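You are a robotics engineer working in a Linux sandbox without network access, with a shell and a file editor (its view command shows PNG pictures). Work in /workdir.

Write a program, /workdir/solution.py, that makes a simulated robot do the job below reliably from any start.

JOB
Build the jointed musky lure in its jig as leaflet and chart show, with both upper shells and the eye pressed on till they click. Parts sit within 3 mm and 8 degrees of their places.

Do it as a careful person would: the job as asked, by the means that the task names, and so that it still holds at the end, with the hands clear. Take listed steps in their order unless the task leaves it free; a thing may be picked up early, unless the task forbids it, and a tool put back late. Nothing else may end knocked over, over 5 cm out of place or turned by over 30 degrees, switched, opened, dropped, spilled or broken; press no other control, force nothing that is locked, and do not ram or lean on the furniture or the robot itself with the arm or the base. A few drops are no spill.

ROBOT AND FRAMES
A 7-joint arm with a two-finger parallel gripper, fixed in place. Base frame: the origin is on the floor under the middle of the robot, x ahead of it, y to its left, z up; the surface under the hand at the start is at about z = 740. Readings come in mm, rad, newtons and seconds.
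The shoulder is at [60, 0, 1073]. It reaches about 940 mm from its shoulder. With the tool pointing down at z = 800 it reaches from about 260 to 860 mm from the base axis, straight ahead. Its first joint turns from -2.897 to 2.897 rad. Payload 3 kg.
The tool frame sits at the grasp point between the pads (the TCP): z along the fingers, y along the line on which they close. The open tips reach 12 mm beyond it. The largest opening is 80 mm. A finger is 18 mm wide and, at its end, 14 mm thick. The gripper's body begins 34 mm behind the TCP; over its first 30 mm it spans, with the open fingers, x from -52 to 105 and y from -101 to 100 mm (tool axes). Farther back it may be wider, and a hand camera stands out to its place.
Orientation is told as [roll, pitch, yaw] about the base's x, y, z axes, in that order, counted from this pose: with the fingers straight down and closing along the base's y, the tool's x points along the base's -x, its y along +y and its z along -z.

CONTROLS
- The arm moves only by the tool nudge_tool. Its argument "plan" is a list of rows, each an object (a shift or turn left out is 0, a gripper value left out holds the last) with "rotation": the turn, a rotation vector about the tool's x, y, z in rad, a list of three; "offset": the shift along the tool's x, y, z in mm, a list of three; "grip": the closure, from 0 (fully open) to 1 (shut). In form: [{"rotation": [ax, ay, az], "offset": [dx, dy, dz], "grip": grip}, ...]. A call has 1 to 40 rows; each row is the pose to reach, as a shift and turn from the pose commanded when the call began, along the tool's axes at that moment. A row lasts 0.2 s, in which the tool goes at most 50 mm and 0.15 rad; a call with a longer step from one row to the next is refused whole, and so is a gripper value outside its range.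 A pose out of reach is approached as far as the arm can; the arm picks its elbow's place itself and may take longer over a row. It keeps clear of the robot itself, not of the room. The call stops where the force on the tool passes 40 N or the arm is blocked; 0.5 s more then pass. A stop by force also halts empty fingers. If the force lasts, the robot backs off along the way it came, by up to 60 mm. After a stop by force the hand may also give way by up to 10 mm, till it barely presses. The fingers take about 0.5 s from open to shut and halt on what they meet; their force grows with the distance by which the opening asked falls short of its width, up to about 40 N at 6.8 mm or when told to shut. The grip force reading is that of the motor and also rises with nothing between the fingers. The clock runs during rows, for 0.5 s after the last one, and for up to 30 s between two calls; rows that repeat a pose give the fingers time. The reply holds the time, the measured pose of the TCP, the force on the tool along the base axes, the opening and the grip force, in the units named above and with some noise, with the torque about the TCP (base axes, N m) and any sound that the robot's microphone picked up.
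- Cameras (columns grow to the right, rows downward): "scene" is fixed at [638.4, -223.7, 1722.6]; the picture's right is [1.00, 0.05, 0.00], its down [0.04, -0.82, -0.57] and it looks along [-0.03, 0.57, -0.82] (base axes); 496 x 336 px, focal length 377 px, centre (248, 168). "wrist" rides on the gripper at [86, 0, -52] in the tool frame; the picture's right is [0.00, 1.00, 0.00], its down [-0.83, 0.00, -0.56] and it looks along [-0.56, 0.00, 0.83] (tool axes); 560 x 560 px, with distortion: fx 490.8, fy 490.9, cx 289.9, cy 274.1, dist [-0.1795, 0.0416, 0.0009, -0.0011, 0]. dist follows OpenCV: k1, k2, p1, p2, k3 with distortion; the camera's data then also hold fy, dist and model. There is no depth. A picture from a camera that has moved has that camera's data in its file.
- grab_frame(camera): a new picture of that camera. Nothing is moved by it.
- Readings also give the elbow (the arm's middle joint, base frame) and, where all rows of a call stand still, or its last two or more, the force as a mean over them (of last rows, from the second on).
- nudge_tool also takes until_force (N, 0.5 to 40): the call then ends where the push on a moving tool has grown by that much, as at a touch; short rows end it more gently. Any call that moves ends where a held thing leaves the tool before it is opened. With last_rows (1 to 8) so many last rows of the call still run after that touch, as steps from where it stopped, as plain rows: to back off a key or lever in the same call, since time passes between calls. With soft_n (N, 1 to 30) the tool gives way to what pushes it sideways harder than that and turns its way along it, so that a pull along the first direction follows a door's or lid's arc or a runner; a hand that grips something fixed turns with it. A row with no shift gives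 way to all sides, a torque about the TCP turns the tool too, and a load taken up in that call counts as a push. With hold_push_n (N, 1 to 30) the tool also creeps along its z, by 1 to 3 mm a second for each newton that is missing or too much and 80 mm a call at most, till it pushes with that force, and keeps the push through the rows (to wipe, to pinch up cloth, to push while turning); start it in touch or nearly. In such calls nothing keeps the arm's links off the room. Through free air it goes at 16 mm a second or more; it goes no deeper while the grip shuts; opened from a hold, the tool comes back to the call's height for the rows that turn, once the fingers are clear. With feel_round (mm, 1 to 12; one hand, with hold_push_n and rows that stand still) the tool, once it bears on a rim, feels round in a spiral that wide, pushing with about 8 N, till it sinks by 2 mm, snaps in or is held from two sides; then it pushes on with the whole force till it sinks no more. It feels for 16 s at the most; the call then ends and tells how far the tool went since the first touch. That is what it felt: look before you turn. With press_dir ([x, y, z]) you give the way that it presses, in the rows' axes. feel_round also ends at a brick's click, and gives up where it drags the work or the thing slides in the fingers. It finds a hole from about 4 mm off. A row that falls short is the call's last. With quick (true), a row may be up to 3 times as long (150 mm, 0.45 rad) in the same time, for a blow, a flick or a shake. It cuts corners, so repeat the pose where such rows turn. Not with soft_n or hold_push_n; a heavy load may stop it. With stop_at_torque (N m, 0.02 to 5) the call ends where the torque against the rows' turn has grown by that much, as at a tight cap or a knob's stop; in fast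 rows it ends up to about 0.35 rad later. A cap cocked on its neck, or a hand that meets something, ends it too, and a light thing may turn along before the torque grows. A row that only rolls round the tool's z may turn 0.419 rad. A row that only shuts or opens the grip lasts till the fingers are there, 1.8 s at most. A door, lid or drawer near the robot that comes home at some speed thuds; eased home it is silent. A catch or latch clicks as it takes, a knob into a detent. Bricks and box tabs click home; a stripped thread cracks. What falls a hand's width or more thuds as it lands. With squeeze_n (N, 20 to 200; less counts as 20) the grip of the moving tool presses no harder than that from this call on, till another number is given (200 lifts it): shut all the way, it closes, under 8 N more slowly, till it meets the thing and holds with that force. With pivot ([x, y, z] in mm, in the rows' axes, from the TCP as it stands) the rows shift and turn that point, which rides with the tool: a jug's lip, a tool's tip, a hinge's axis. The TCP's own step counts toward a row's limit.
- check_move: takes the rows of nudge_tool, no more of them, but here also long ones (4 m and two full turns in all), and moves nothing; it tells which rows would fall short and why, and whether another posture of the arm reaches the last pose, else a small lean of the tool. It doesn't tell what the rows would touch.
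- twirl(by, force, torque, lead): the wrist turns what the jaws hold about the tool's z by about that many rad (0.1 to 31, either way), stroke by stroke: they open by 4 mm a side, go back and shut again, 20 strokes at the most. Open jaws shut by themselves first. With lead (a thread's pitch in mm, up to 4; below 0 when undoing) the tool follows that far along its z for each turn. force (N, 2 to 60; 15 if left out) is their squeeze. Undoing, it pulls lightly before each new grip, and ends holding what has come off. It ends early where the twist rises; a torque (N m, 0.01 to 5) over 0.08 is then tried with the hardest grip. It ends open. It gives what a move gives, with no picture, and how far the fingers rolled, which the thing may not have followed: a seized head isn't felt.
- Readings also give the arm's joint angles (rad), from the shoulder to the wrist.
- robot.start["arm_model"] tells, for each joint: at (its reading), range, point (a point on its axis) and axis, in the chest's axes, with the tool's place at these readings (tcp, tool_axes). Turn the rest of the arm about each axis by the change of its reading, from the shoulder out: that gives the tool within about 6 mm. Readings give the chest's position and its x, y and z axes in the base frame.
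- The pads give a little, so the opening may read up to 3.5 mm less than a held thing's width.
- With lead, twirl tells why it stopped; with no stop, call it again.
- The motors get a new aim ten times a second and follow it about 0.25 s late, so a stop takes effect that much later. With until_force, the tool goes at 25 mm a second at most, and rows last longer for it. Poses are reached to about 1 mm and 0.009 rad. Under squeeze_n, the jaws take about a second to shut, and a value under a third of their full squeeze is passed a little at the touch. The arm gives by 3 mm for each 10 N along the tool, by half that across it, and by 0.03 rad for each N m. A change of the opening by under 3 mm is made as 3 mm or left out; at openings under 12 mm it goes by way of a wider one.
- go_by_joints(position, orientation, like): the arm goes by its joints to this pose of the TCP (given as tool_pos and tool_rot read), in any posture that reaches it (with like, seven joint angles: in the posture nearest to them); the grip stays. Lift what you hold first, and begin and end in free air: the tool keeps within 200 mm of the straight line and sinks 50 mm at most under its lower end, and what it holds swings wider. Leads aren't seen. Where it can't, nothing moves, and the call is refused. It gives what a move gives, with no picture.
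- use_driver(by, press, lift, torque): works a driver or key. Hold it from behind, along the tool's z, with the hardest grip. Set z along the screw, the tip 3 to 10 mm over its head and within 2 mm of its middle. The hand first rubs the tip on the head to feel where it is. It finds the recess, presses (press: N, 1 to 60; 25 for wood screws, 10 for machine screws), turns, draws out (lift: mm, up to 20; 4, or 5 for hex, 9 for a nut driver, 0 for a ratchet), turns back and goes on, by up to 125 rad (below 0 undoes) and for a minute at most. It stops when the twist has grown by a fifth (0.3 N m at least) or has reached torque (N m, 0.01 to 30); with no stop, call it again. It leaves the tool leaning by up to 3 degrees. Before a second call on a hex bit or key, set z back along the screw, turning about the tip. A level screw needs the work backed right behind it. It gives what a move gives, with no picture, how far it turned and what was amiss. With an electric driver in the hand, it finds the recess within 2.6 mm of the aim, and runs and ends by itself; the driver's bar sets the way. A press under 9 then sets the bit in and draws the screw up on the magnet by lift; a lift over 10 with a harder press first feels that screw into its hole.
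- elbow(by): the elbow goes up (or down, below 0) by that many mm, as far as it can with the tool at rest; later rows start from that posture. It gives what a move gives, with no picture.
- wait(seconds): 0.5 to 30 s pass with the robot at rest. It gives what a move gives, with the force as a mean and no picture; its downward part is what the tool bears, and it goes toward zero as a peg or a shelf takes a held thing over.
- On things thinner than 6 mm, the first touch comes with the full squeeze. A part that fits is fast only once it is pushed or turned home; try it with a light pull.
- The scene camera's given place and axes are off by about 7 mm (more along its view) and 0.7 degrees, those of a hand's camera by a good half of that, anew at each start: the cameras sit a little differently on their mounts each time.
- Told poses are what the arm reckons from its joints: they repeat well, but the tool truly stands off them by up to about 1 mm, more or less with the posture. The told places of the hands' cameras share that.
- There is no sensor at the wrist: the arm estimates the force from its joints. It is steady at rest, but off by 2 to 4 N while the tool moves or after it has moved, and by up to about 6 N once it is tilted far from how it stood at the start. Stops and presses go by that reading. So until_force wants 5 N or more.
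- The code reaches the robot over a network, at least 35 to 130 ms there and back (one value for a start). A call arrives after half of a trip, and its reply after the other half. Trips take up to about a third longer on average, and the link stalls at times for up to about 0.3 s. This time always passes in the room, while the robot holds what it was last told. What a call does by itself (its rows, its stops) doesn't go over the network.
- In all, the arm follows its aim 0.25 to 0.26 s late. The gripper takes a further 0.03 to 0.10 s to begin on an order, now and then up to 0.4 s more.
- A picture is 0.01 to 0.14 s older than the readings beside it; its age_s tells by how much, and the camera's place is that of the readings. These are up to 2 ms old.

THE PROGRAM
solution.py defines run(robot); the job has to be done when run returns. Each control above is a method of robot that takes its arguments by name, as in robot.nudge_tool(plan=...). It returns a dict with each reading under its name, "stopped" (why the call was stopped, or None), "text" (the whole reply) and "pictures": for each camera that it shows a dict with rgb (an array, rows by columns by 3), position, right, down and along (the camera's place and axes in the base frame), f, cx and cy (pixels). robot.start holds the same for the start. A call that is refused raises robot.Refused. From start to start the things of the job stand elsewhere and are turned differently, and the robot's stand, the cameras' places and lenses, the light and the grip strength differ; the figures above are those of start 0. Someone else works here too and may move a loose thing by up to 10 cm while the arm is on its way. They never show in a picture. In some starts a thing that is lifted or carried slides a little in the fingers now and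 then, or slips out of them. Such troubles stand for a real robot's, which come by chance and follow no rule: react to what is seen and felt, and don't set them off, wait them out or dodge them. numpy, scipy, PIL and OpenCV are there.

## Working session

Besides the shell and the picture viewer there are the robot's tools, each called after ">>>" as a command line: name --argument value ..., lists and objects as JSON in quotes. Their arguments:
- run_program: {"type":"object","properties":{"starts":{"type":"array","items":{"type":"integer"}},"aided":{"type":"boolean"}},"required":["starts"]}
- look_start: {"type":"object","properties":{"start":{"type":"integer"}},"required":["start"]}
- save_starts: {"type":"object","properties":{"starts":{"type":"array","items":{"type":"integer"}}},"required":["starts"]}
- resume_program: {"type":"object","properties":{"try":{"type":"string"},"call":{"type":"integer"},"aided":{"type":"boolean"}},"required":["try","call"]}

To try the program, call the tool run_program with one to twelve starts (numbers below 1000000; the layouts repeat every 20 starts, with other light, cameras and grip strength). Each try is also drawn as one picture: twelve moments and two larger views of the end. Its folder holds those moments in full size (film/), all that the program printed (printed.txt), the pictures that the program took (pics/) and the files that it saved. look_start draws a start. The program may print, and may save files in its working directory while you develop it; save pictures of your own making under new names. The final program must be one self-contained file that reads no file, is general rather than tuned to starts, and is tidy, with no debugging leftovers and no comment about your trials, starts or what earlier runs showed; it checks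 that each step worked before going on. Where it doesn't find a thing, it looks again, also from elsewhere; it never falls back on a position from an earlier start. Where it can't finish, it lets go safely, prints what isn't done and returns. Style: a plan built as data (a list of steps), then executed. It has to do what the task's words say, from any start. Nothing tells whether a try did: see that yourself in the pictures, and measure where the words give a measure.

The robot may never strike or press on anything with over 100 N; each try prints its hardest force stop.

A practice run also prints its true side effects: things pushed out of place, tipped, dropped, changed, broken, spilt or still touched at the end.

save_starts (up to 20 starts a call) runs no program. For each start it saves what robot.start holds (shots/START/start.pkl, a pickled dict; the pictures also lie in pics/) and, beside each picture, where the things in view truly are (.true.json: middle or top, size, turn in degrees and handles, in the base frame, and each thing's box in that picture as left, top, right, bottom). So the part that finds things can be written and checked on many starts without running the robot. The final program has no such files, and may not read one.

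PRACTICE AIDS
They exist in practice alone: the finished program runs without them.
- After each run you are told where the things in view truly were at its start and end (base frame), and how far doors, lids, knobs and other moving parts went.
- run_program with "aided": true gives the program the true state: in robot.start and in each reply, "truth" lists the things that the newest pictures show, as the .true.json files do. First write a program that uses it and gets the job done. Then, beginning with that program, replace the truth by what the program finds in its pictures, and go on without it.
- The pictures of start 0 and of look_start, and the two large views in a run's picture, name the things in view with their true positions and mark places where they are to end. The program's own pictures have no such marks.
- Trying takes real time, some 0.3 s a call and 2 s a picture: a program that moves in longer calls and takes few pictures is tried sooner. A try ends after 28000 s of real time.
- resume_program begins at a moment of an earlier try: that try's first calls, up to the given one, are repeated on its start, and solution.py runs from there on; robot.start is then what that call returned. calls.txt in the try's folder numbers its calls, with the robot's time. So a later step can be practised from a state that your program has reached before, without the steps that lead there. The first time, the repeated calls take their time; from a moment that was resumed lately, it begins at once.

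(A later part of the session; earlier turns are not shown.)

>>> run_program --starts '[3000,3001,3002,3003,3004,3005,3006,3007,3008,3009,3010,3011]'

```text
start 3000: the program ran to its end; ended at 654 s after 365 calls; force stops 0; side effects: none; picture: runs/034_start3000/film.png
truly, at the start (base frame, mm): lower head shell middle [226.0, 548.0, 749.0], turned 112.0 degrees; lower tail shell middle [282.0, 738.0, 749.0], turned -143.0 degrees; wire hanger middle [426.0, 308.0, 748.0], turned -179.0 degrees; wire hanger middle [321.0, 469.0, 748.0], turned -102.0 degrees; joint link middle [399.0, 369.0, 748.0], turned 31.0 degrees; large ballast slug middle [804.0, 342.0, 748.0], turned -142.0 degrees; small ballast slug middle [565.0, 251.0, 748.0], turned 121.0 degrees; rattle chamber middle [571.0, 518.0, 748.0], turned -151.0 degrees; diving lip middle [731.0, 365.0, 763.0], turned -62.0 degrees; upper head shell middle [897.0, 124.0, 751.0], turned -146.0 degrees; upper tail shell middle [744.0, 210.0, 749.0], turned 29.0 degrees; glass eye middle [693.0, 294.0, 745.0], turned 48.0 degrees
truly, at the end (base frame, mm): lower head shell middle [568.0, 388.0, 761.0], turned -45.0 degrees; lower tail shell middle [461.0, 494.0, 761.0], turned -45.0 degrees; wire hanger middle [441.0, 489.0, 769.0], turned -133.0 degrees; wire hanger middle [563.0, 360.0, 769.0], turned -135.0 degrees; wire hanger middle [626.0, 330.0, 769.0], turned -45.0 degrees; wire hanger middle [426.0, 527.0, 769.0], turned 136.0 degrees; joint link middle [502.0, 454.0, 769.0], turned -45.0 degrees; diving lip middle [578.0, 332.0, 770.0], turned -45.0 degrees; upper head shell middle [568.0, 388.0, 781.0], turned -45.0 degrees; upper tail shell middle [461.0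, 494.0, 779.0], turned -44.0 degrees; glass eye middle [605.0, 351.0, 793.0], turned -11.0 degrees; slotted block middle [727.0, 363.0, 747.0], turned -62.0 degrees; lure chart middle [913.0, 440.0, 873.0], turned -43.0 degrees; leaflet middle [612.0, 807.0, 873.0], turned -43.0 degrees
Trying again: the part has slipped from the fingers.
Trying again: the small slug has slid in the fingers.
Trying again: the part has slipped from the fingers.
The lure is built.

start 3001: the program ran to its end; ended at 459 s after 283 calls; force stops 0; side effects: none; picture: runs/034_start3001/film.png
truly, at the start (base frame, mm): lower head shell middle [229.0, 395.0, 749.0], turned 66.0 degrees; lower tail shell middle [374.0, 712.0, 749.0], turned 137.0 degrees; wire hanger middle [296.0, 603.0, 748.0], turned -66.0 degrees; wire hanger middle [509.0, 586.0, 748.0], turned -65.0 degrees; joint link middle [549.0, 608.0, 748.0], turned -39.0 degrees; large ballast slug middle [666.0, 227.0, 748.0], turned 22.0 degrees; small ballast slug middle [729.0, 295.0, 748.0], turned 23.0 degrees; rattle chamber middle [392.0, 384.0, 748.0], turned 5.0 degrees; diving lip middle [610.0, 526.0, 763.0], turned -77.0 degrees; upper head shell middle [407.0, 205.0, 751.0], turned 157.0 degrees; upper tail shell middle [797.0, 336.0, 749.0], turned 101.0 degrees; glass eye middle [576.0, 242.0, 745.0], turned -61.0 degrees
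truly, at the end (base frame, mm): lower head shell middle [532.0, 423.0, 761.0], turned -45.0 degrees; lower tail shell middle [425.0, 529.0, 761.0], turned -45.0 degrees; wire hanger middle [405.0, 525.0, 769.0], turned -133.0 degrees; wire hanger middle [591.0, 365.0, 769.0], turned -44.0 degrees; wire hanger middle [391.0, 562.0, 769.0], turned 136.0 degrees; wire hanger middle [528.0, 395.0, 769.0], turned -131.0 degrees; joint link middle [466.0, 489.0, 769.0], turned -45.0 degrees; diving lip middle [542.0, 366.0, 770.0], turned -44.0 degrees; upper head shell middle [532.0, 423.0, 781.0], turned -44.0 degrees; upper tail shell middle [425.0, 529.0, 779.0], turned -45.0 degrees; glass eye middle [569.0, 387.0, 793.0], turned -61.0 degrees; slotted block middle [605.0, 525.0, 747.0], turned -77.0 degrees; leaflet middle [534.0, 855.0, 873.0], turned -45.0 degrees; lure chart middle [880.0, 542.0, 873.0], turned -40.0 degrees
Trying again: the upper tail shell is not where it was.
The lure is built.

start 3002: the program ran to its end; ended at 427 s after 265 calls; force stops 0; side effects: none; picture: runs/034_start3002/film.png
truly, at the start (base frame, mm): lower head shell middle [218.0, 577.0, 749.0], turned 30.0 degrees; lower tail shell middle [364.0, 820.0, 749.0], turned 119.0 degrees; wire hanger middle [441.0, 395.0, 748.0], turned 9.0 degrees; wire hanger middle [314.0, 394.0, 748.0], turned -173.0 degrees; wire hanger middle [221.0, 692.0, 748.0], turned -108.0 degrees; wire hanger middle [402.0, 734.0, 748.0], turned 71.0 degrees; joint link middle [733.0, 451.0, 748.0], turned -30.0 degrees; large ballast slug middle [640.0, 272.0, 748.0], turned 42.0 degrees; small ballast slug middle [469.0, 326.0, 748.0], turned 15.0 degrees; rattle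 chamber middle [615.0, 530.0, 748.0], turned -50.0 degrees; diving lip middle [691.0, 512.0, 763.0], turned -61.0 degrees; upper head shell middle [727.0, 195.0, 751.0], turned -124.0 degrees; upper tail shell middle [518.0, 236.0, 749.0], turned 68.0 degrees; glass eye middle [737.0, 88.0, 745.0], turned 68.0 degrees
truly, at the end (base frame, mm): lower head shell middle [533.0, 422.0, 761.0], turned -45.0 degrees; lower tail shell middle [426.0, 529.0, 761.0], turned -44.0 degrees; wire hanger middle [529.0, 394.0, 769.0], turned -133.0 degrees; wire hanger middle [405.0, 523.0, 769.0], turned -133.0 degrees; wire hanger middle [391.0, 561.0, 769.0], turned 137.0 degrees; wire hanger middle [592.0, 364.0, 769.0], turned -44.0 degrees; joint link middle [467.0, 489.0, 769.0], turned -46.0 degrees; diving lip middle [541.0, 365.0, 770.0], turned -45.0 degrees; upper head shell middle [533.0, 422.0, 781.0], turned -45.0 degrees; upper tail shell middle [426.0, 529.0, 779.0], turned -44.0 degrees; glass eye middle [570.0, 385.0, 793.0], turned 97.0 degrees; slotted block middle [686.0, 510.0, 747.0], turned -61.0 degrees; lure chart middle [886.0, 536.0, 873.0], turned -48.0 degrees
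Trying again: the lower tail shell is not where it was.
The lure is built.

start 3003: the program ran to its end; ended at 529 s after 321 calls; force stops 0; side effects: none; picture: runs/034_start3003/film.png
truly, at the start (base frame, mm): lower head shell middle [307.0, 426.0, 749.0], turned -15.0 degrees; lower tail shell middle [230.0, 650.0, 749.0], turned -150.0 degrees; wire hanger middle [334.0, 623.0, 748.0], turned -42.0 degrees; wire hanger middle [585.0, 506.0, 748.0], turned 41.0 degrees; wire hanger middle [362.0, 822.0, 748.0], turned 75.0 degrees; wire hanger middle [341.0, 735.0, 748.0], turned -70.0 degrees; joint link middle [299.0, 794.0, 748.0], turned -116.0 degrees; large ballast slug middle [425.0, 288.0, 748.0], turned -20.0 degrees; small ballast slug middle [607.0, 137.0, 748.0], turned 3.0 degrees; rattle chamber middle [629.0, 460.0, 748.0], turned -27.0 degrees; diving lip middle [719.0, 433.0, 763.0], turned -17.0 degrees; upper head shell middle [829.0, 259.0, 751.0], turned -56.0 degrees; upper tail shell middle [725.0, 176.0, 749.0], turned -56.0 degrees
truly, at the end (base frame, mm): lower head shell middle [568.0, 387.0, 761.0], turned -45.0 degrees; lower tail shell middle [462.0, 493.0, 761.0], turned -45.0 degrees; wire hanger middle [427.0, 526.0, 769.0], turned 136.0 degrees; wire hanger middle [442.0, 490.0, 769.0], turned -135.0 degrees; wire hanger middle [627.0, 329.0, 769.0], turned -45.0 degrees; wire hanger middle [564.0, 359.0, 769.0], turned -132.0 degrees; joint link middle [503.0, 453.0, 769.0], turned 135.0 degrees; diving lip middle [578.0, 331.0, 770.0], turned -45.0 degrees; upper head shell middle [568.0, 387.0, 781.0], turned -45.0 degrees; upper tail shell middle [462.0, 494.0, 779.0], turned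 -45.0 degrees; glass eye middle [605.0, 350.0, 793.0], turned -144.0 degrees; slotted block middle [718.0, 428.0, 747.0], turned -17.0 degrees; lure chart middle [912.0, 492.0, 873.0], turned -51.0 degrees; leaflet middle [576.0, 832.0, 873.0], turned -46.0 degrees
Trying again: the part has slipped from the fingers.
Trying again: the small slug is not in the fingers.
Trying again: the glass eye has slid in the fingers.
The lure is built.

start 3004: the program ran to its end; ended at 680 s after 402 calls; force stops 0; side effects: none; picture: runs/034_start3004/film.png
truly, at the start (base frame, mm): lower head shell middle [229.0, 414.0, 749.0], turned -29.0 degrees; lower tail shell middle [396.0, 672.0, 749.0], turned 18.0 degrees; wire hanger middle [284.0, 789.0, 748.0], turned 140.0 degrees; wire hanger middle [376.0, 391.0, 748.0], turned 119.0 degrees; wire hanger middle [477.0, 612.0, 748.0], turned -112.0 degrees; wire hanger middle [220.0, 822.0, 748.0], turned 76.0 degrees; joint link middle [294.0, 697.0, 748.0], turned 156.0 degrees; large ballast slug middle [579.0, 577.0, 748.0], turned -93.0 degrees; small ballast slug middle [702.0, 306.0, 748.0], turned -56.0 degrees; rattle chamber middle [757.0, 383.0, 748.0], turned 31.0 degrees; diving lip middle [718.0, 456.0, 763.0], turned -33.0 degrees; upper head shell middle [690.0, 207.0, 751.0], turned 126.0 degrees; upper tail shell middle [662.0, 98.0, 749.0], turned 122.0 degrees; glass eye middle [761.0, 245.0, 745.0], turned 25.0 degrees
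truly, at the end (base frame, mm): lower head shell middle [568.0, 387.0, 761.0], turned -45.0 degrees; lower tail shell middle [461.0, 493.0, 761.0], turned -45.0 degrees; wire hanger middle [564.0, 359.0, 769.0], turned -133.0 degrees; wire hanger middle [440.0, 487.0, 769.0], turned -133.0 degrees; wire hanger middle [426.0, 526.0, 769.0], turned 135.0 degrees; wire hanger middle [627.0, 328.0, 769.0], turned -45.0 degrees; joint link middle [503.0, 452.0, 769.0], turned 137.0 degrees; diving lip middle [578.0, 331.0, 770.0], turned -45.0 degrees; upper head shell middle [568.0, 387.0, 781.0], turned -45.0 degrees; upper tail shell middle [461.0, 493.0, 779.0], turned -45.0 degrees; glass eye middle [605.0, 350.0, 793.0], turned 40.0 degrees; slotted block middle [716.0, 452.0, 747.0], turned -33.0 degrees; lure chart middle [905.0, 498.0, 873.0], turned -45.0 degrees; leaflet middle [573.0, 812.0, 873.0], turned -41.0 degrees
Trying again: the part has slipped from the fingers.
Trying again: the joint link has slid in the fingers.
Trying again: the part has slipped from the fingers.
Trying again: the small slug has slid in the fingers.
Trying again: the large slug has slid in the fingers.
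Trying again: the wire hanger is not where it was.
Trying again: the upper head shell has slid in the fingers.
The lure is built.

start 3005: the program ran to its end; ended at 416 s after 259 calls; force stops 0; side effects: none; picture: runs/034_start3005/film.png
truly, at the start (base frame, mm): lower head shell middle [313.0, 383.0, 749.0], turned -105.0 degrees; lower tail shell middle [237.0, 660.0, 749.0], turned -69.0 degrees; wire hanger middle [92.0, 787.0, 748.0], turned -57.0 degrees; wire hanger middle [123.0, 681.0, 748.0], turned -135.0 degrees; wire hanger middle [370.0, 704.0, 748.0], turned -104.0 degrees; wire hanger middle [125.0, 810.0, 748.0], turned -56.0 degrees; joint link middle [156.0, 554.0, 748.0], turned -70.0 degrees; large ballast slug middle [518.0, 159.0, 748.0], turned -105.0 degrees; small ballast slug middle [478.0, 264.0, 748.0], turned -132.0 degrees; rattle chamber middle [456.0, 356.0, 748.0], turned -133.0 degrees; diving lip middle [624.0, 468.0, 763.0], turned -43.0 degrees; upper head shell middle [836.0, 272.0, 751.0], turned -31.0 degrees; upper tail shell middle [507.0, 602.0, 749.0], turned 111.0 degrees; slotted block middle [621.0, 464.0, 747.0], turned -43.0 degrees
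truly, at the end (base frame, mm): lower head shell middle [497.0, 459.0, 761.0], turned -45.0 degrees; lower tail shell middle [390.0, 564.0, 761.0], turned -45.0 degrees; wire hanger middle [492.0, 431.0, 769.0], turned -130.0 degrees; wire hanger middle [370.0, 560.0, 769.0], turned -136.0 degrees; wire hanger middle [356.0, 597.0, 769.0], turned 136.0 degrees; wire hanger middle [555.0, 401.0, 769.0], turned -43.0 degrees; joint link middle [431.0, 524.0, 769.0], turned 134.0 degrees; diving lip middle [506.0, 402.0, 770.0], turned -42.0 degrees; upper head shell middle [497.0, 459.0, 781.0], turned -44.0 degrees; upper tail shell middle [390.0, 564.0, 779.0], turned -44.0 degrees; glass eye middle [534.0, 422.0, 793.0], turned -114.0 degrees; slotted block middle [621.0, 464.0, 747.0], turned -43.0 degrees; leaflet middle [470.0, 894.0, 873.0], turned -39.0 degrees; lure chart middle [857.0, 581.0, 873.0], turned -35.0 degrees
The lure is built.

start 3006: the program ran to its end; ended at 493 s after 287 calls; force stops 0; side effects: none; picture: runs/034_start3006/film.png
truly, at the start (base frame, mm): lower head shell middle [218.0, 437.0, 749.0], turned 104.0 degrees; lower tail shell middle [226.0, 645.0, 749.0], turned 108.0 degrees; wire hanger middle [304.0, 681.0, 748.0], turned 12.0 degrees; wire hanger middle [296.0, 503.0, 748.0], turned 138.0 degrees; wire hanger middle [406.0, 660.0, 748.0], turned -27.0 degrees; wire hanger middle [336.0, 786.0, 748.0], turned -72.0 degrees; joint link middle [526.0, 619.0, 748.0], turned -118.0 degrees; large ballast slug middle [745.0, 281.0, 748.0], turned 101.0 degrees; small ballast slug middle [489.0, 580.0, 748.0], turned -149.0 degrees; rattle chamber middle [730.0, 323.0, 748.0], turned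 45.0 degrees; diving lip middle [659.0, 466.0, 763.0], turned -75.0 degrees; upper head shell middle [565.0, 111.0, 751.0], turned 174.0 degrees; upper tail shell middle [773.0, 80.0, 749.0], turned 31.0 degrees; glass eye middle [838.0, 174.0, 745.0], turned -87.0 degrees
truly, at the end (base frame, mm): lower head shell middle [533.0, 423.0, 761.0], turned -45.0 degrees; lower tail shell middle [425.0, 529.0, 761.0], turned -44.0 degrees; wire hanger middle [405.0, 525.0, 769.0], turned -134.0 degrees; wire hanger middle [528.0, 395.0, 769.0], turned -131.0 degrees; wire hanger middle [390.0, 563.0, 769.0], turned 137.0 degrees; wire hanger middle [591.0, 366.0, 769.0], turned -44.0 degrees; joint link middle [466.0, 489.0, 769.0], turned -46.0 degrees; diving lip middle [542.0, 367.0, 770.0], turned -44.0 degrees; upper head shell middle [532.0, 423.0, 781.0], turned -45.0 degrees; upper tail shell middle [425.0, 529.0, 779.0], turned -44.0 degrees; glass eye middle [570.0, 387.0, 793.0], turned -39.0 degrees; slotted block middle [654.0, 465.0, 747.0], turned -75.0 degrees; leaflet middle [537.0, 831.0, 873.0], turned -49.0 degrees; lure chart middle [894.0, 512.0, 873.0], turned -33.0 degrees
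Trying again: the wire hanger is not in the fingers.
The lure is built.

start 3007: the program ran to its end; ended at 454 s after 280 calls; force stops 0; side effects: none; picture: runs/034_start3007/film.png
truly, at the start (base frame, mm): lower head shell middle [186.0, 701.0, 749.0], turned -45.0 degrees; lower tail shell middle [87.0, 664.0, 749.0], turned -25.0 degrees; wire hanger middle [338.0, 796.0, 748.0], turned -167.0 degrees; wire hanger middle [342.0, 702.0, 748.0], turned -112.0 degrees; wire hanger middle [206.0, 789.0, 748.0], turned 132.0 degrees; wire hanger middle [312.0, 724.0, 748.0], turned -126.0 degrees; joint link middle [458.0, 647.0, 748.0], turned 82.0 degrees; large ballast slug middle [357.0, 450.0, 748.0], turned -21.0 degrees; rattle chamber middle [689.0, 329.0, 748.0], turned -34.0 degrees; diving lip middle [589.0, 572.0, 763.0], turned -61.0 degrees; upper head shell middle [490.0, 266.0, 751.0], turned 127.0 degrees; upper tail shell middle [758.0, 227.0, 749.0], turned 113.0 degrees
truly, at the end (base frame, mm): lower head shell middle [497.0, 458.0, 761.0], turned -45.0 degrees; lower tail shell middle [390.0, 565.0, 761.0], turned -45.0 degrees; wire hanger middle [556.0, 401.0, 769.0], turned -43.0 degrees; wire hanger middle [356.0, 598.0, 769.0], turned 136.0 degrees; wire hanger middle [492.0, 432.0, 769.0], turned -135.0 degrees; wire hanger middle [370.0, 560.0, 769.0], turned -135.0 degrees; joint link middle [431.0, 524.0, 769.0], turned -46.0 degrees; diving lip middle [506.0, 402.0, 770.0], turned -45.0 degrees; upper head shell middle [497.0, 458.0, 781.0], turned -44.0 degrees; upper tail shell middle [390.0, 565.0, 779.0], turned -45.0 degrees; glass eye middle [534.0, 422.0, 793.0], turned 162.0 degrees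; slotted block middle [584.0, 570.0, 747.0], turned -61.0 degrees; lure chart middle [831.0, 566.0, 873.0], turned -40.0 degrees; leaflet middle [503.0, 895.0, 873.0], turned -51.0 degrees
Trying again: the wire hanger has slid in the fingers.
Trying again: the wire hanger has slid in the fingers.
The lure is built.

start 3008: the program ran to its end; ended at 554 s after 321 calls; force stops 3, the hardest at 44 N; side effects: none; picture: runs/034_start3008/film.png
truly, at the start (base frame, mm): lower head shell middle [278.0, 808.0, 749.0], turned -43.0 degrees; lower tail shell middle [417.0, 713.0, 749.0], turned -41.0 degrees; wire hanger middle [261.0, 373.0, 748.0], turned 158.0 degrees; wire hanger middle [265.0, 513.0, 748.0], turned 37.0 degrees; wire hanger middle [195.0, 490.0, 748.0], turned 62.0 degrees; joint link middle [684.0, 476.0, 748.0], turned 135.0 degrees; large ballast slug middle [510.0, 639.0, 748.0], turned 153.0 degrees; small ballast slug middle [552.0, 234.0, 748.0], turned 112.0 degrees; rattle chamber middle [750.0, 242.0, 748.0], turned 83.0 degrees; diving lip middle [712.0, 376.0, 763.0], turned -47.0 degrees; upper head shell middle [656.0, 97.0, 751.0], turned 94.0 degrees; upper tail shell middle [852.0, 151.0, 749.0], turned 172.0 degrees; glass eye middle [814.0, 370.0, 745.0], turned -62.0 degrees
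truly, at the end (base frame, mm): lower head shell middle [568.0, 387.0, 761.0], turned -45.0 degrees; lower tail shell middle [461.0, 494.0, 761.0], turned -44.0 degrees; wire hanger middle [426.0, 526.0, 769.0], turned 137.0 degrees; wire hanger middle [441.0, 490.0, 769.0], turned -137.0 degrees; wire hanger middle [564.0, 360.0, 769.0], turned -133.0 degrees; wire hanger middle [626.0, 329.0, 769.0], turned -45.0 degrees; joint link middle [502.0, 454.0, 769.0], turned 134.0 degrees; diving lip middle [577.0, 332.0, 770.0], turned -46.0 degrees; upper head shell middle [568.0, 387.0, 781.0], turned -45.0 degrees; upper tail shell middle [461.0, 494.0, 779.0], turned -44.0 degrees; glass eye middle [605.0, 351.0, 793.0], turned -48.0 degrees; slotted block middle [708.0, 373.0, 747.0], turned -46.0 degrees; leaflet middle [588.0, 802.0, 873.0], turned -44.0 degrees; lure chart middle [910.0, 497.0, 873.0], turned -42.0 degrees
The lure is built.

start 3009: the program ran to its end; ended at 394 s after 247 calls; force stops 0; side effects: none; picture: runs/034_start3009/film.png
truly, at the start (base frame, mm): lower head shell middle [206.0, 690.0, 749.0], turned -53.0 degrees; lower tail shell middle [98.0, 568.0, 749.0], turned 71.0 degrees; wire hanger middle [196.0, 802.0, 748.0], turned 134.0 degrees; wire hanger middle [401.0, 678.0, 748.0], turned -135.0 degrees; wire hanger middle [521.0, 633.0, 748.0], turned -112.0 degrees; wire hanger middle [307.0, 749.0, 748.0], turned 90.0 degrees; joint link middle [356.0, 405.0, 748.0], turned 41.0 degrees; large ballast slug middle [569.0, 568.0, 748.0], turned -88.0 degrees; small ballast slug middle [752.0, 390.0, 748.0], turned -120.0 degrees; rattle chamber middle [551.0, 492.0, 748.0], turned -166.0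 degrees; diving lip middle [644.0, 422.0, 763.0], turned -13.0 degrees; upper head shell middle [511.0, 145.0, 751.0], turned 109.0 degrees; upper tail shell middle [773.0, 158.0, 749.0], turned 20.0 degrees; glass eye middle [712.0, 376.0, 745.0], turned 179.0 degrees; slotted block middle [643.0, 418.0, 747.0], turned -13.0 degrees
truly, at the end (base frame, mm): lower head shell middle [497.0, 458.0, 761.0], turned -45.0 degrees; lower tail shell middle [391.0, 564.0, 761.0], turned -45.0 degrees; wire hanger middle [371.0, 560.0, 769.0], turned -135.0 degrees; wire hanger middle [356.0, 597.0, 769.0], turned 136.0 degrees; wire hanger middle [556.0, 401.0, 769.0], turned -45.0 degrees; wire hanger middle [492.0, 431.0, 769.0], turned -135.0 degrees; joint link middle [431.0, 524.0, 769.0], turned -47.0 degrees; diving lip middle [507.0, 403.0, 770.0], turned -44.0 degrees; upper head shell middle [497.0, 458.0, 781.0], turned -45.0 degrees; upper tail shell middle [391.0, 564.0, 779.0], turned -45.0 degrees; glass eye middle [534.0, 422.0, 793.0], turned -164.0 degrees; slotted block middle [643.0, 418.0, 747.0], turned -13.0 degrees; leaflet middle [539.0, 886.0, 873.0], turned -33.0 degrees; lure chart middle [860.0, 562.0, 873.0], turned -46.0 degrees
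The lure is built.

start 3010: the program ran to its end; ended at 494 s after 308 calls; force stops 0; side effects: none; picture: runs/034_start3010/film.png
truly, at the start (base frame, mm): lower head shell middle [291.0, 605.0, 749.0], turned -44.0 degrees; lower tail shell middle [307.0, 783.0, 749.0], turned -111.0 degrees; wire hanger middle [456.0, 265.0, 748.0], turned 61.0 degrees; joint link middle [485.0, 582.0, 748.0], turned -167.0 degrees; large ballast slug middle [672.0, 466.0, 748.0], turned 130.0 degrees; small ballast slug middle [770.0, 328.0, 748.0], turned 83.0 degrees; rattle chamber middle [517.0, 240.0, 748.0], turned -10.0 degrees; diving lip middle [766.0, 423.0, 763.0], turned -23.0 degrees; upper head shell middle [855.0, 213.0, 751.0], turned 141.0 degrees; upper tail shell middle [650.0, 143.0, 749.0], turned 69.0 degrees; glass eye middle [786.0, 129.0, 745.0], turned 162.0 degrees
truly, at the end (base frame, mm): lower head shell middle [603.0, 353.0, 761.0], turned -45.0 degrees; lower tail shell middle [496.0, 458.0, 761.0], turned -44.0 degrees; wire hanger middle [662.0, 295.0, 769.0], turned -44.0 degrees; wire hanger middle [598.0, 325.0, 769.0], turned -135.0 degrees; wire hanger middle [476.0, 454.0, 769.0], turned -135.0 degrees; wire hanger middle [461.0, 491.0, 769.0], turned 136.0 degrees; joint link middle [538.0, 418.0, 769.0], turned 135.0 degrees; diving lip middle [612.0, 297.0, 770.0], turned -46.0 degrees; upper head shell middle [603.0, 353.0, 781.0], turned -45.0 degrees; upper tail shell middle [496.0, 458.0, 779.0], turned -44.0 degrees; glass eye middle [640.0, 316.0, 793.0], turned 179.0 degrees; slotted block middle [764.0, 418.0, 747.0], turned -23.0 degrees; lure chart middle [944.0, 465.0, 873.0],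 turned -44.0 degrees; leaflet middle [605.0, 799.0, 873.0], turned -44.0 degrees
Trying again: the lower tail shell is not where it was.
Trying again: the wire hanger has slid in the fingers.
Trying again: the wire hanger has slid in the fingers.
The lure is built.

start 3011: the program ran to its end; ended at 587 s after 351 calls; force stops 0; side effects: none; picture: runs/034_start3011/film.png
truly, at the start (base frame, mm): lower head shell middle [282.0, 710.0, 749.0], turned 166.0 degrees; lower tail shell middle [198.0, 424.0, 749.0], turned -110.0 degrees; wire hanger middle [418.0, 260.0, 748.0], turned -119.0 degrees; wire hanger middle [588.0, 464.0, 748.0], turned 85.0 degrees; wire hanger middle [346.0, 366.0, 748.0], turned -165.0 degrees; wire hanger middle [354.0, 441.0, 748.0], turned -178.0 degrees; joint link middle [500.0, 598.0, 748.0], turned 123.0 degrees; large ballast slug middle [532.0, 247.0, 748.0], turned -28.0 degrees; small ballast slug middle [724.0, 472.0, 748.0], turned 112.0 degrees; rattle chamber middle [571.0, 534.0, 748.0], turned 176.0 degrees; diving lip middle [664.0, 445.0, 763.0], turned -30.0 degrees; upper head shell middle [805.0, 271.0, 751.0], turned -34.0 degrees; upper tail shell middle [638.0, 59.0, 749.0], turned 5.0 degrees; glass eye middle [875.0, 164.0, 745.0], turned -164.0 degrees
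truly, at the end (base frame, mm): lower head shell middle [568.0, 388.0, 761.0], turned -45.0 degrees; lower tail shell middle [461.0, 494.0, 761.0], turned -44.0 degrees; wire hanger middle [563.0, 361.0, 769.0], turned -136.0 degrees; wire hanger middle [626.0, 329.0, 769.0], turned -45.0 degrees; wire hanger middle [426.0, 526.0, 769.0], turned 137.0 degrees; wire hanger middle [441.0, 489.0, 769.0], turned -135.0 degrees; joint link middle [502.0, 454.0, 769.0], turned 135.0 degrees; diving lip middle [577.0, 331.0, 770.0], turned -44.0 degrees; upper head shell middle [568.0, 388.0, 781.0], turned -45.0 degrees; upper tail shell middle [461.0, 494.0, 779.0], turned -44.0 degrees; glass eye middle [605.0, 351.0, 793.0], turned -149.0 degrees; slotted block middle [661.0, 441.0, 747.0], turned -30.0 degrees; leaflet middle [594.0, 777.0, 873.0], turned -52.0 degrees; lure chart middle [935.0, 477.0, 873.0], turned -46.0 degrees
Trying again: the part has slipped from the fingers.
Trying again: the part has slipped from the fingers.
Trying again: the part has slipped from the fingers.
The lure is built.
```

```bash
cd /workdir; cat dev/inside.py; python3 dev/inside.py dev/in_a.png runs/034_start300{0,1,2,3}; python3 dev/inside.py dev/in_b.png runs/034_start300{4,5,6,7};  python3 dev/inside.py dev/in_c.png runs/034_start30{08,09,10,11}
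```

```text
"""montage of the pictures taken just before the shells are closed: python3 dev/inside.py OUT RUN..."""
import sys, glob, json, cv2, numpy as np
def red(im):
    b,g,r=[im[...,i].astype(int) for i in range(3)]
    return ((r>2.6*g)&(r>2.6*b)&(r>70))
tiles=[]
for run in sys.argv[2:]:
    fs=sorted(glob.glob(f'runs/{run}/pics/*_wrist.json'),key=lambda f:int(f.split('/')[-1].split('_')[0]))
    pick=[]
    for f in fs:
        j=json.load(open(f)); p=np.array(j['position']); a=np.array(j['along'])
        hit=p+a*(758-p[2])/a[2]
        off=abs((hit[0]+hit[1])-955)/2**.5
        if abs(p[2]-970)<8 and -0.985<a[2]<-0.93 and off<45: pick.append((f,hit))
    print(run,[(f.split('/')[-1][:3],h[:2].round().tolist()) for f,h in pick])
    mid=(min(h[0] for f,h in pick)+max(h[0] for f,h in pick))/2
    tail=[p for p in pick if p[1][0]<mid]; head=[p for p in pick if p[1][0]>mid and p[0][-14:]>tail[0][0][-14:]]
    for f,h in [tail[-1],head[0]]:
        im=cv2.imread(f.replace('.json','.png'))[170:380,20:560]
        im=cv2.resize(im,None,fx=1.15,fy=1.15,interpolation=cv2.INTER_CUBIC)
        cv2.putText(im,run[4:]+' '+f.split('/')[-1][:3],(4,16),0,0.55,(255,255,255),1)
        tiles.append(im)
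if len(tiles)%2: tiles.append(0*tiles[0])
cv2.imwrite(sys.argv[1],np.vstack([np.hstack(tiles[i:i+2]) for i in range(0,len(tiles),2)]))
runs/034_start3000 []
runs/034_start3004 []
runs/034_start3008 []Traceback (most recent call last):
  File "/workdir/dev/inside.py", line 16, in <module>
    mid=(min(h[0] for f,h in pick)+max(h[0] for f,h in pick))/2
         ~~~^^^^^^^^^^^^^^^^^^^^^^
ValueError: min() iterable argument is empty
Traceback (most recent call last):
  File "/workdir/dev/inside.py", line 16, in <module>
    mid=(min(h[0] for f,h in pick)+max(h[0] for f,h in pick))/2
         ~~~^^^^^^^^^^^^^^^^^^^^^^
ValueError: min() iterable argument is empty
Traceback (most recent call last):
  File "/workdir/dev/inside.py", line 16, in <module>
    mid=(min(h[0] for f,h in pick)+max(h[0] for f,h in pick))/2
         ~~~^^^^^^^^^^^^^^^^^^^^^^
ValueError: min() iterable argument is empty
```

View /workdir/dev/in_a.png

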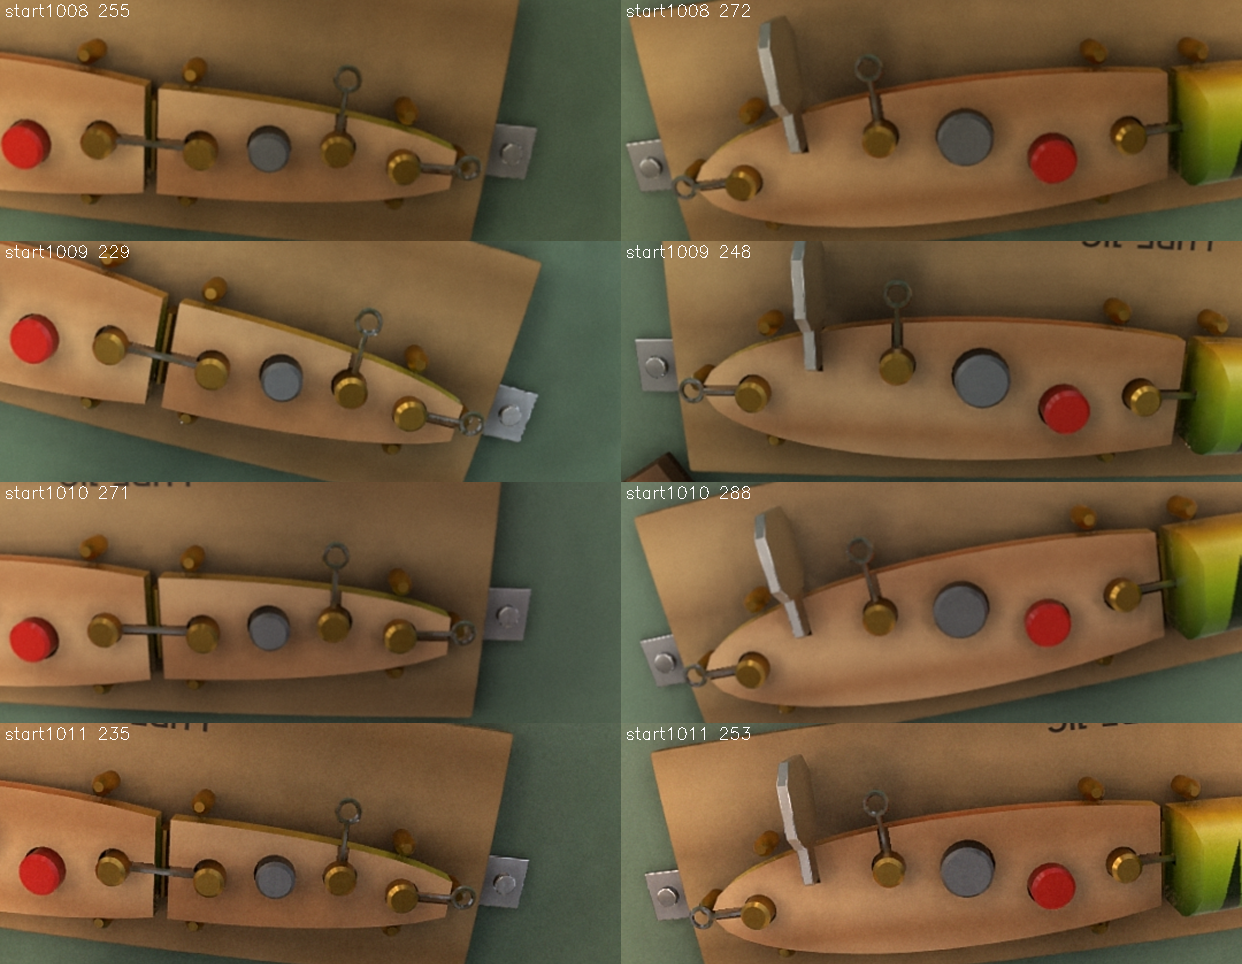

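View /workdir/dev/in_b.png

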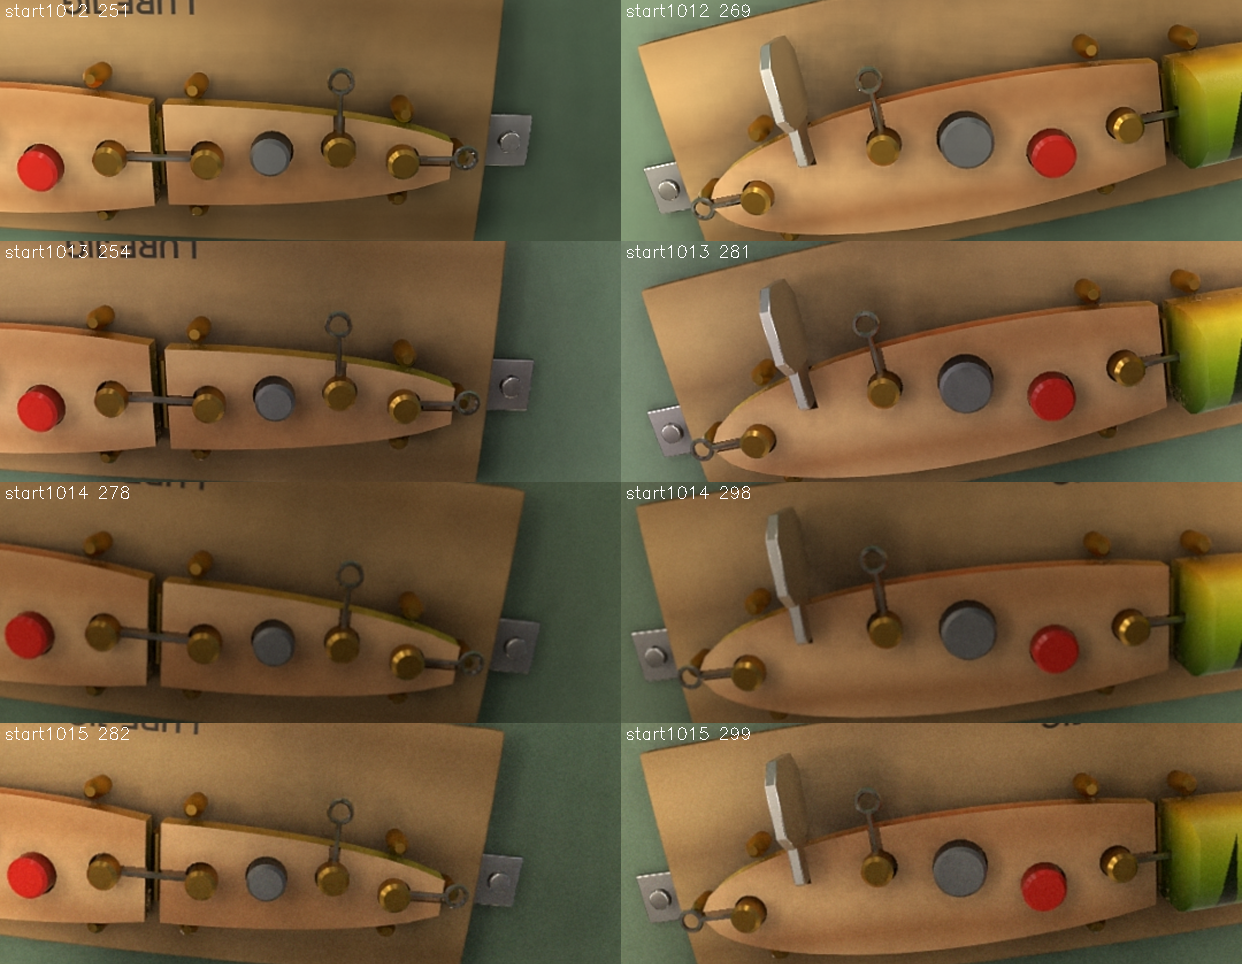

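View /workdir/dev/in_c.png

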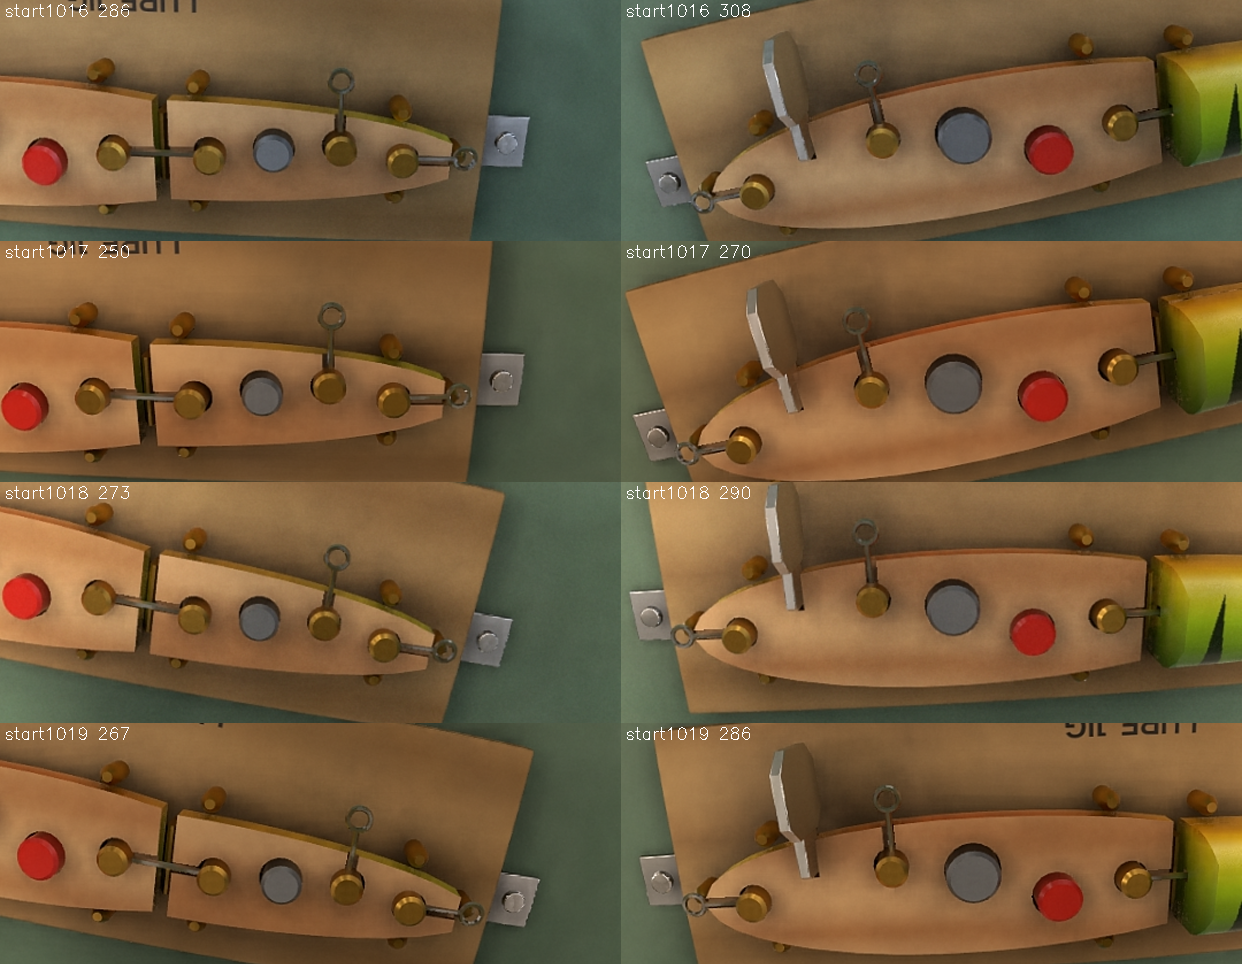

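```bash
cd /workdir; rm dev/in_?.png; python3 dev/inside.py dev/in34_a.png 034_start300{0,1,2,3} >/dev/null && python3 dev/inside.py dev/in34_b.png 034_start300{4,5,6,7} >/dev/null && python3 dev/inside.py dev/in34_c.png 034_start30{08,09,10,11} >/dev/null; ls -la dev/in34*
```

```text
-rw-r--r-- 1 agent agent 1528424 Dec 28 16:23 dev/in34_a.png
-rw-r--r-- 1 agent agent 1337929 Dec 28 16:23 dev/in34_b.png
-rw-r--r-- 1 agent agent 1516234 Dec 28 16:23 dev/in34_c.png
```

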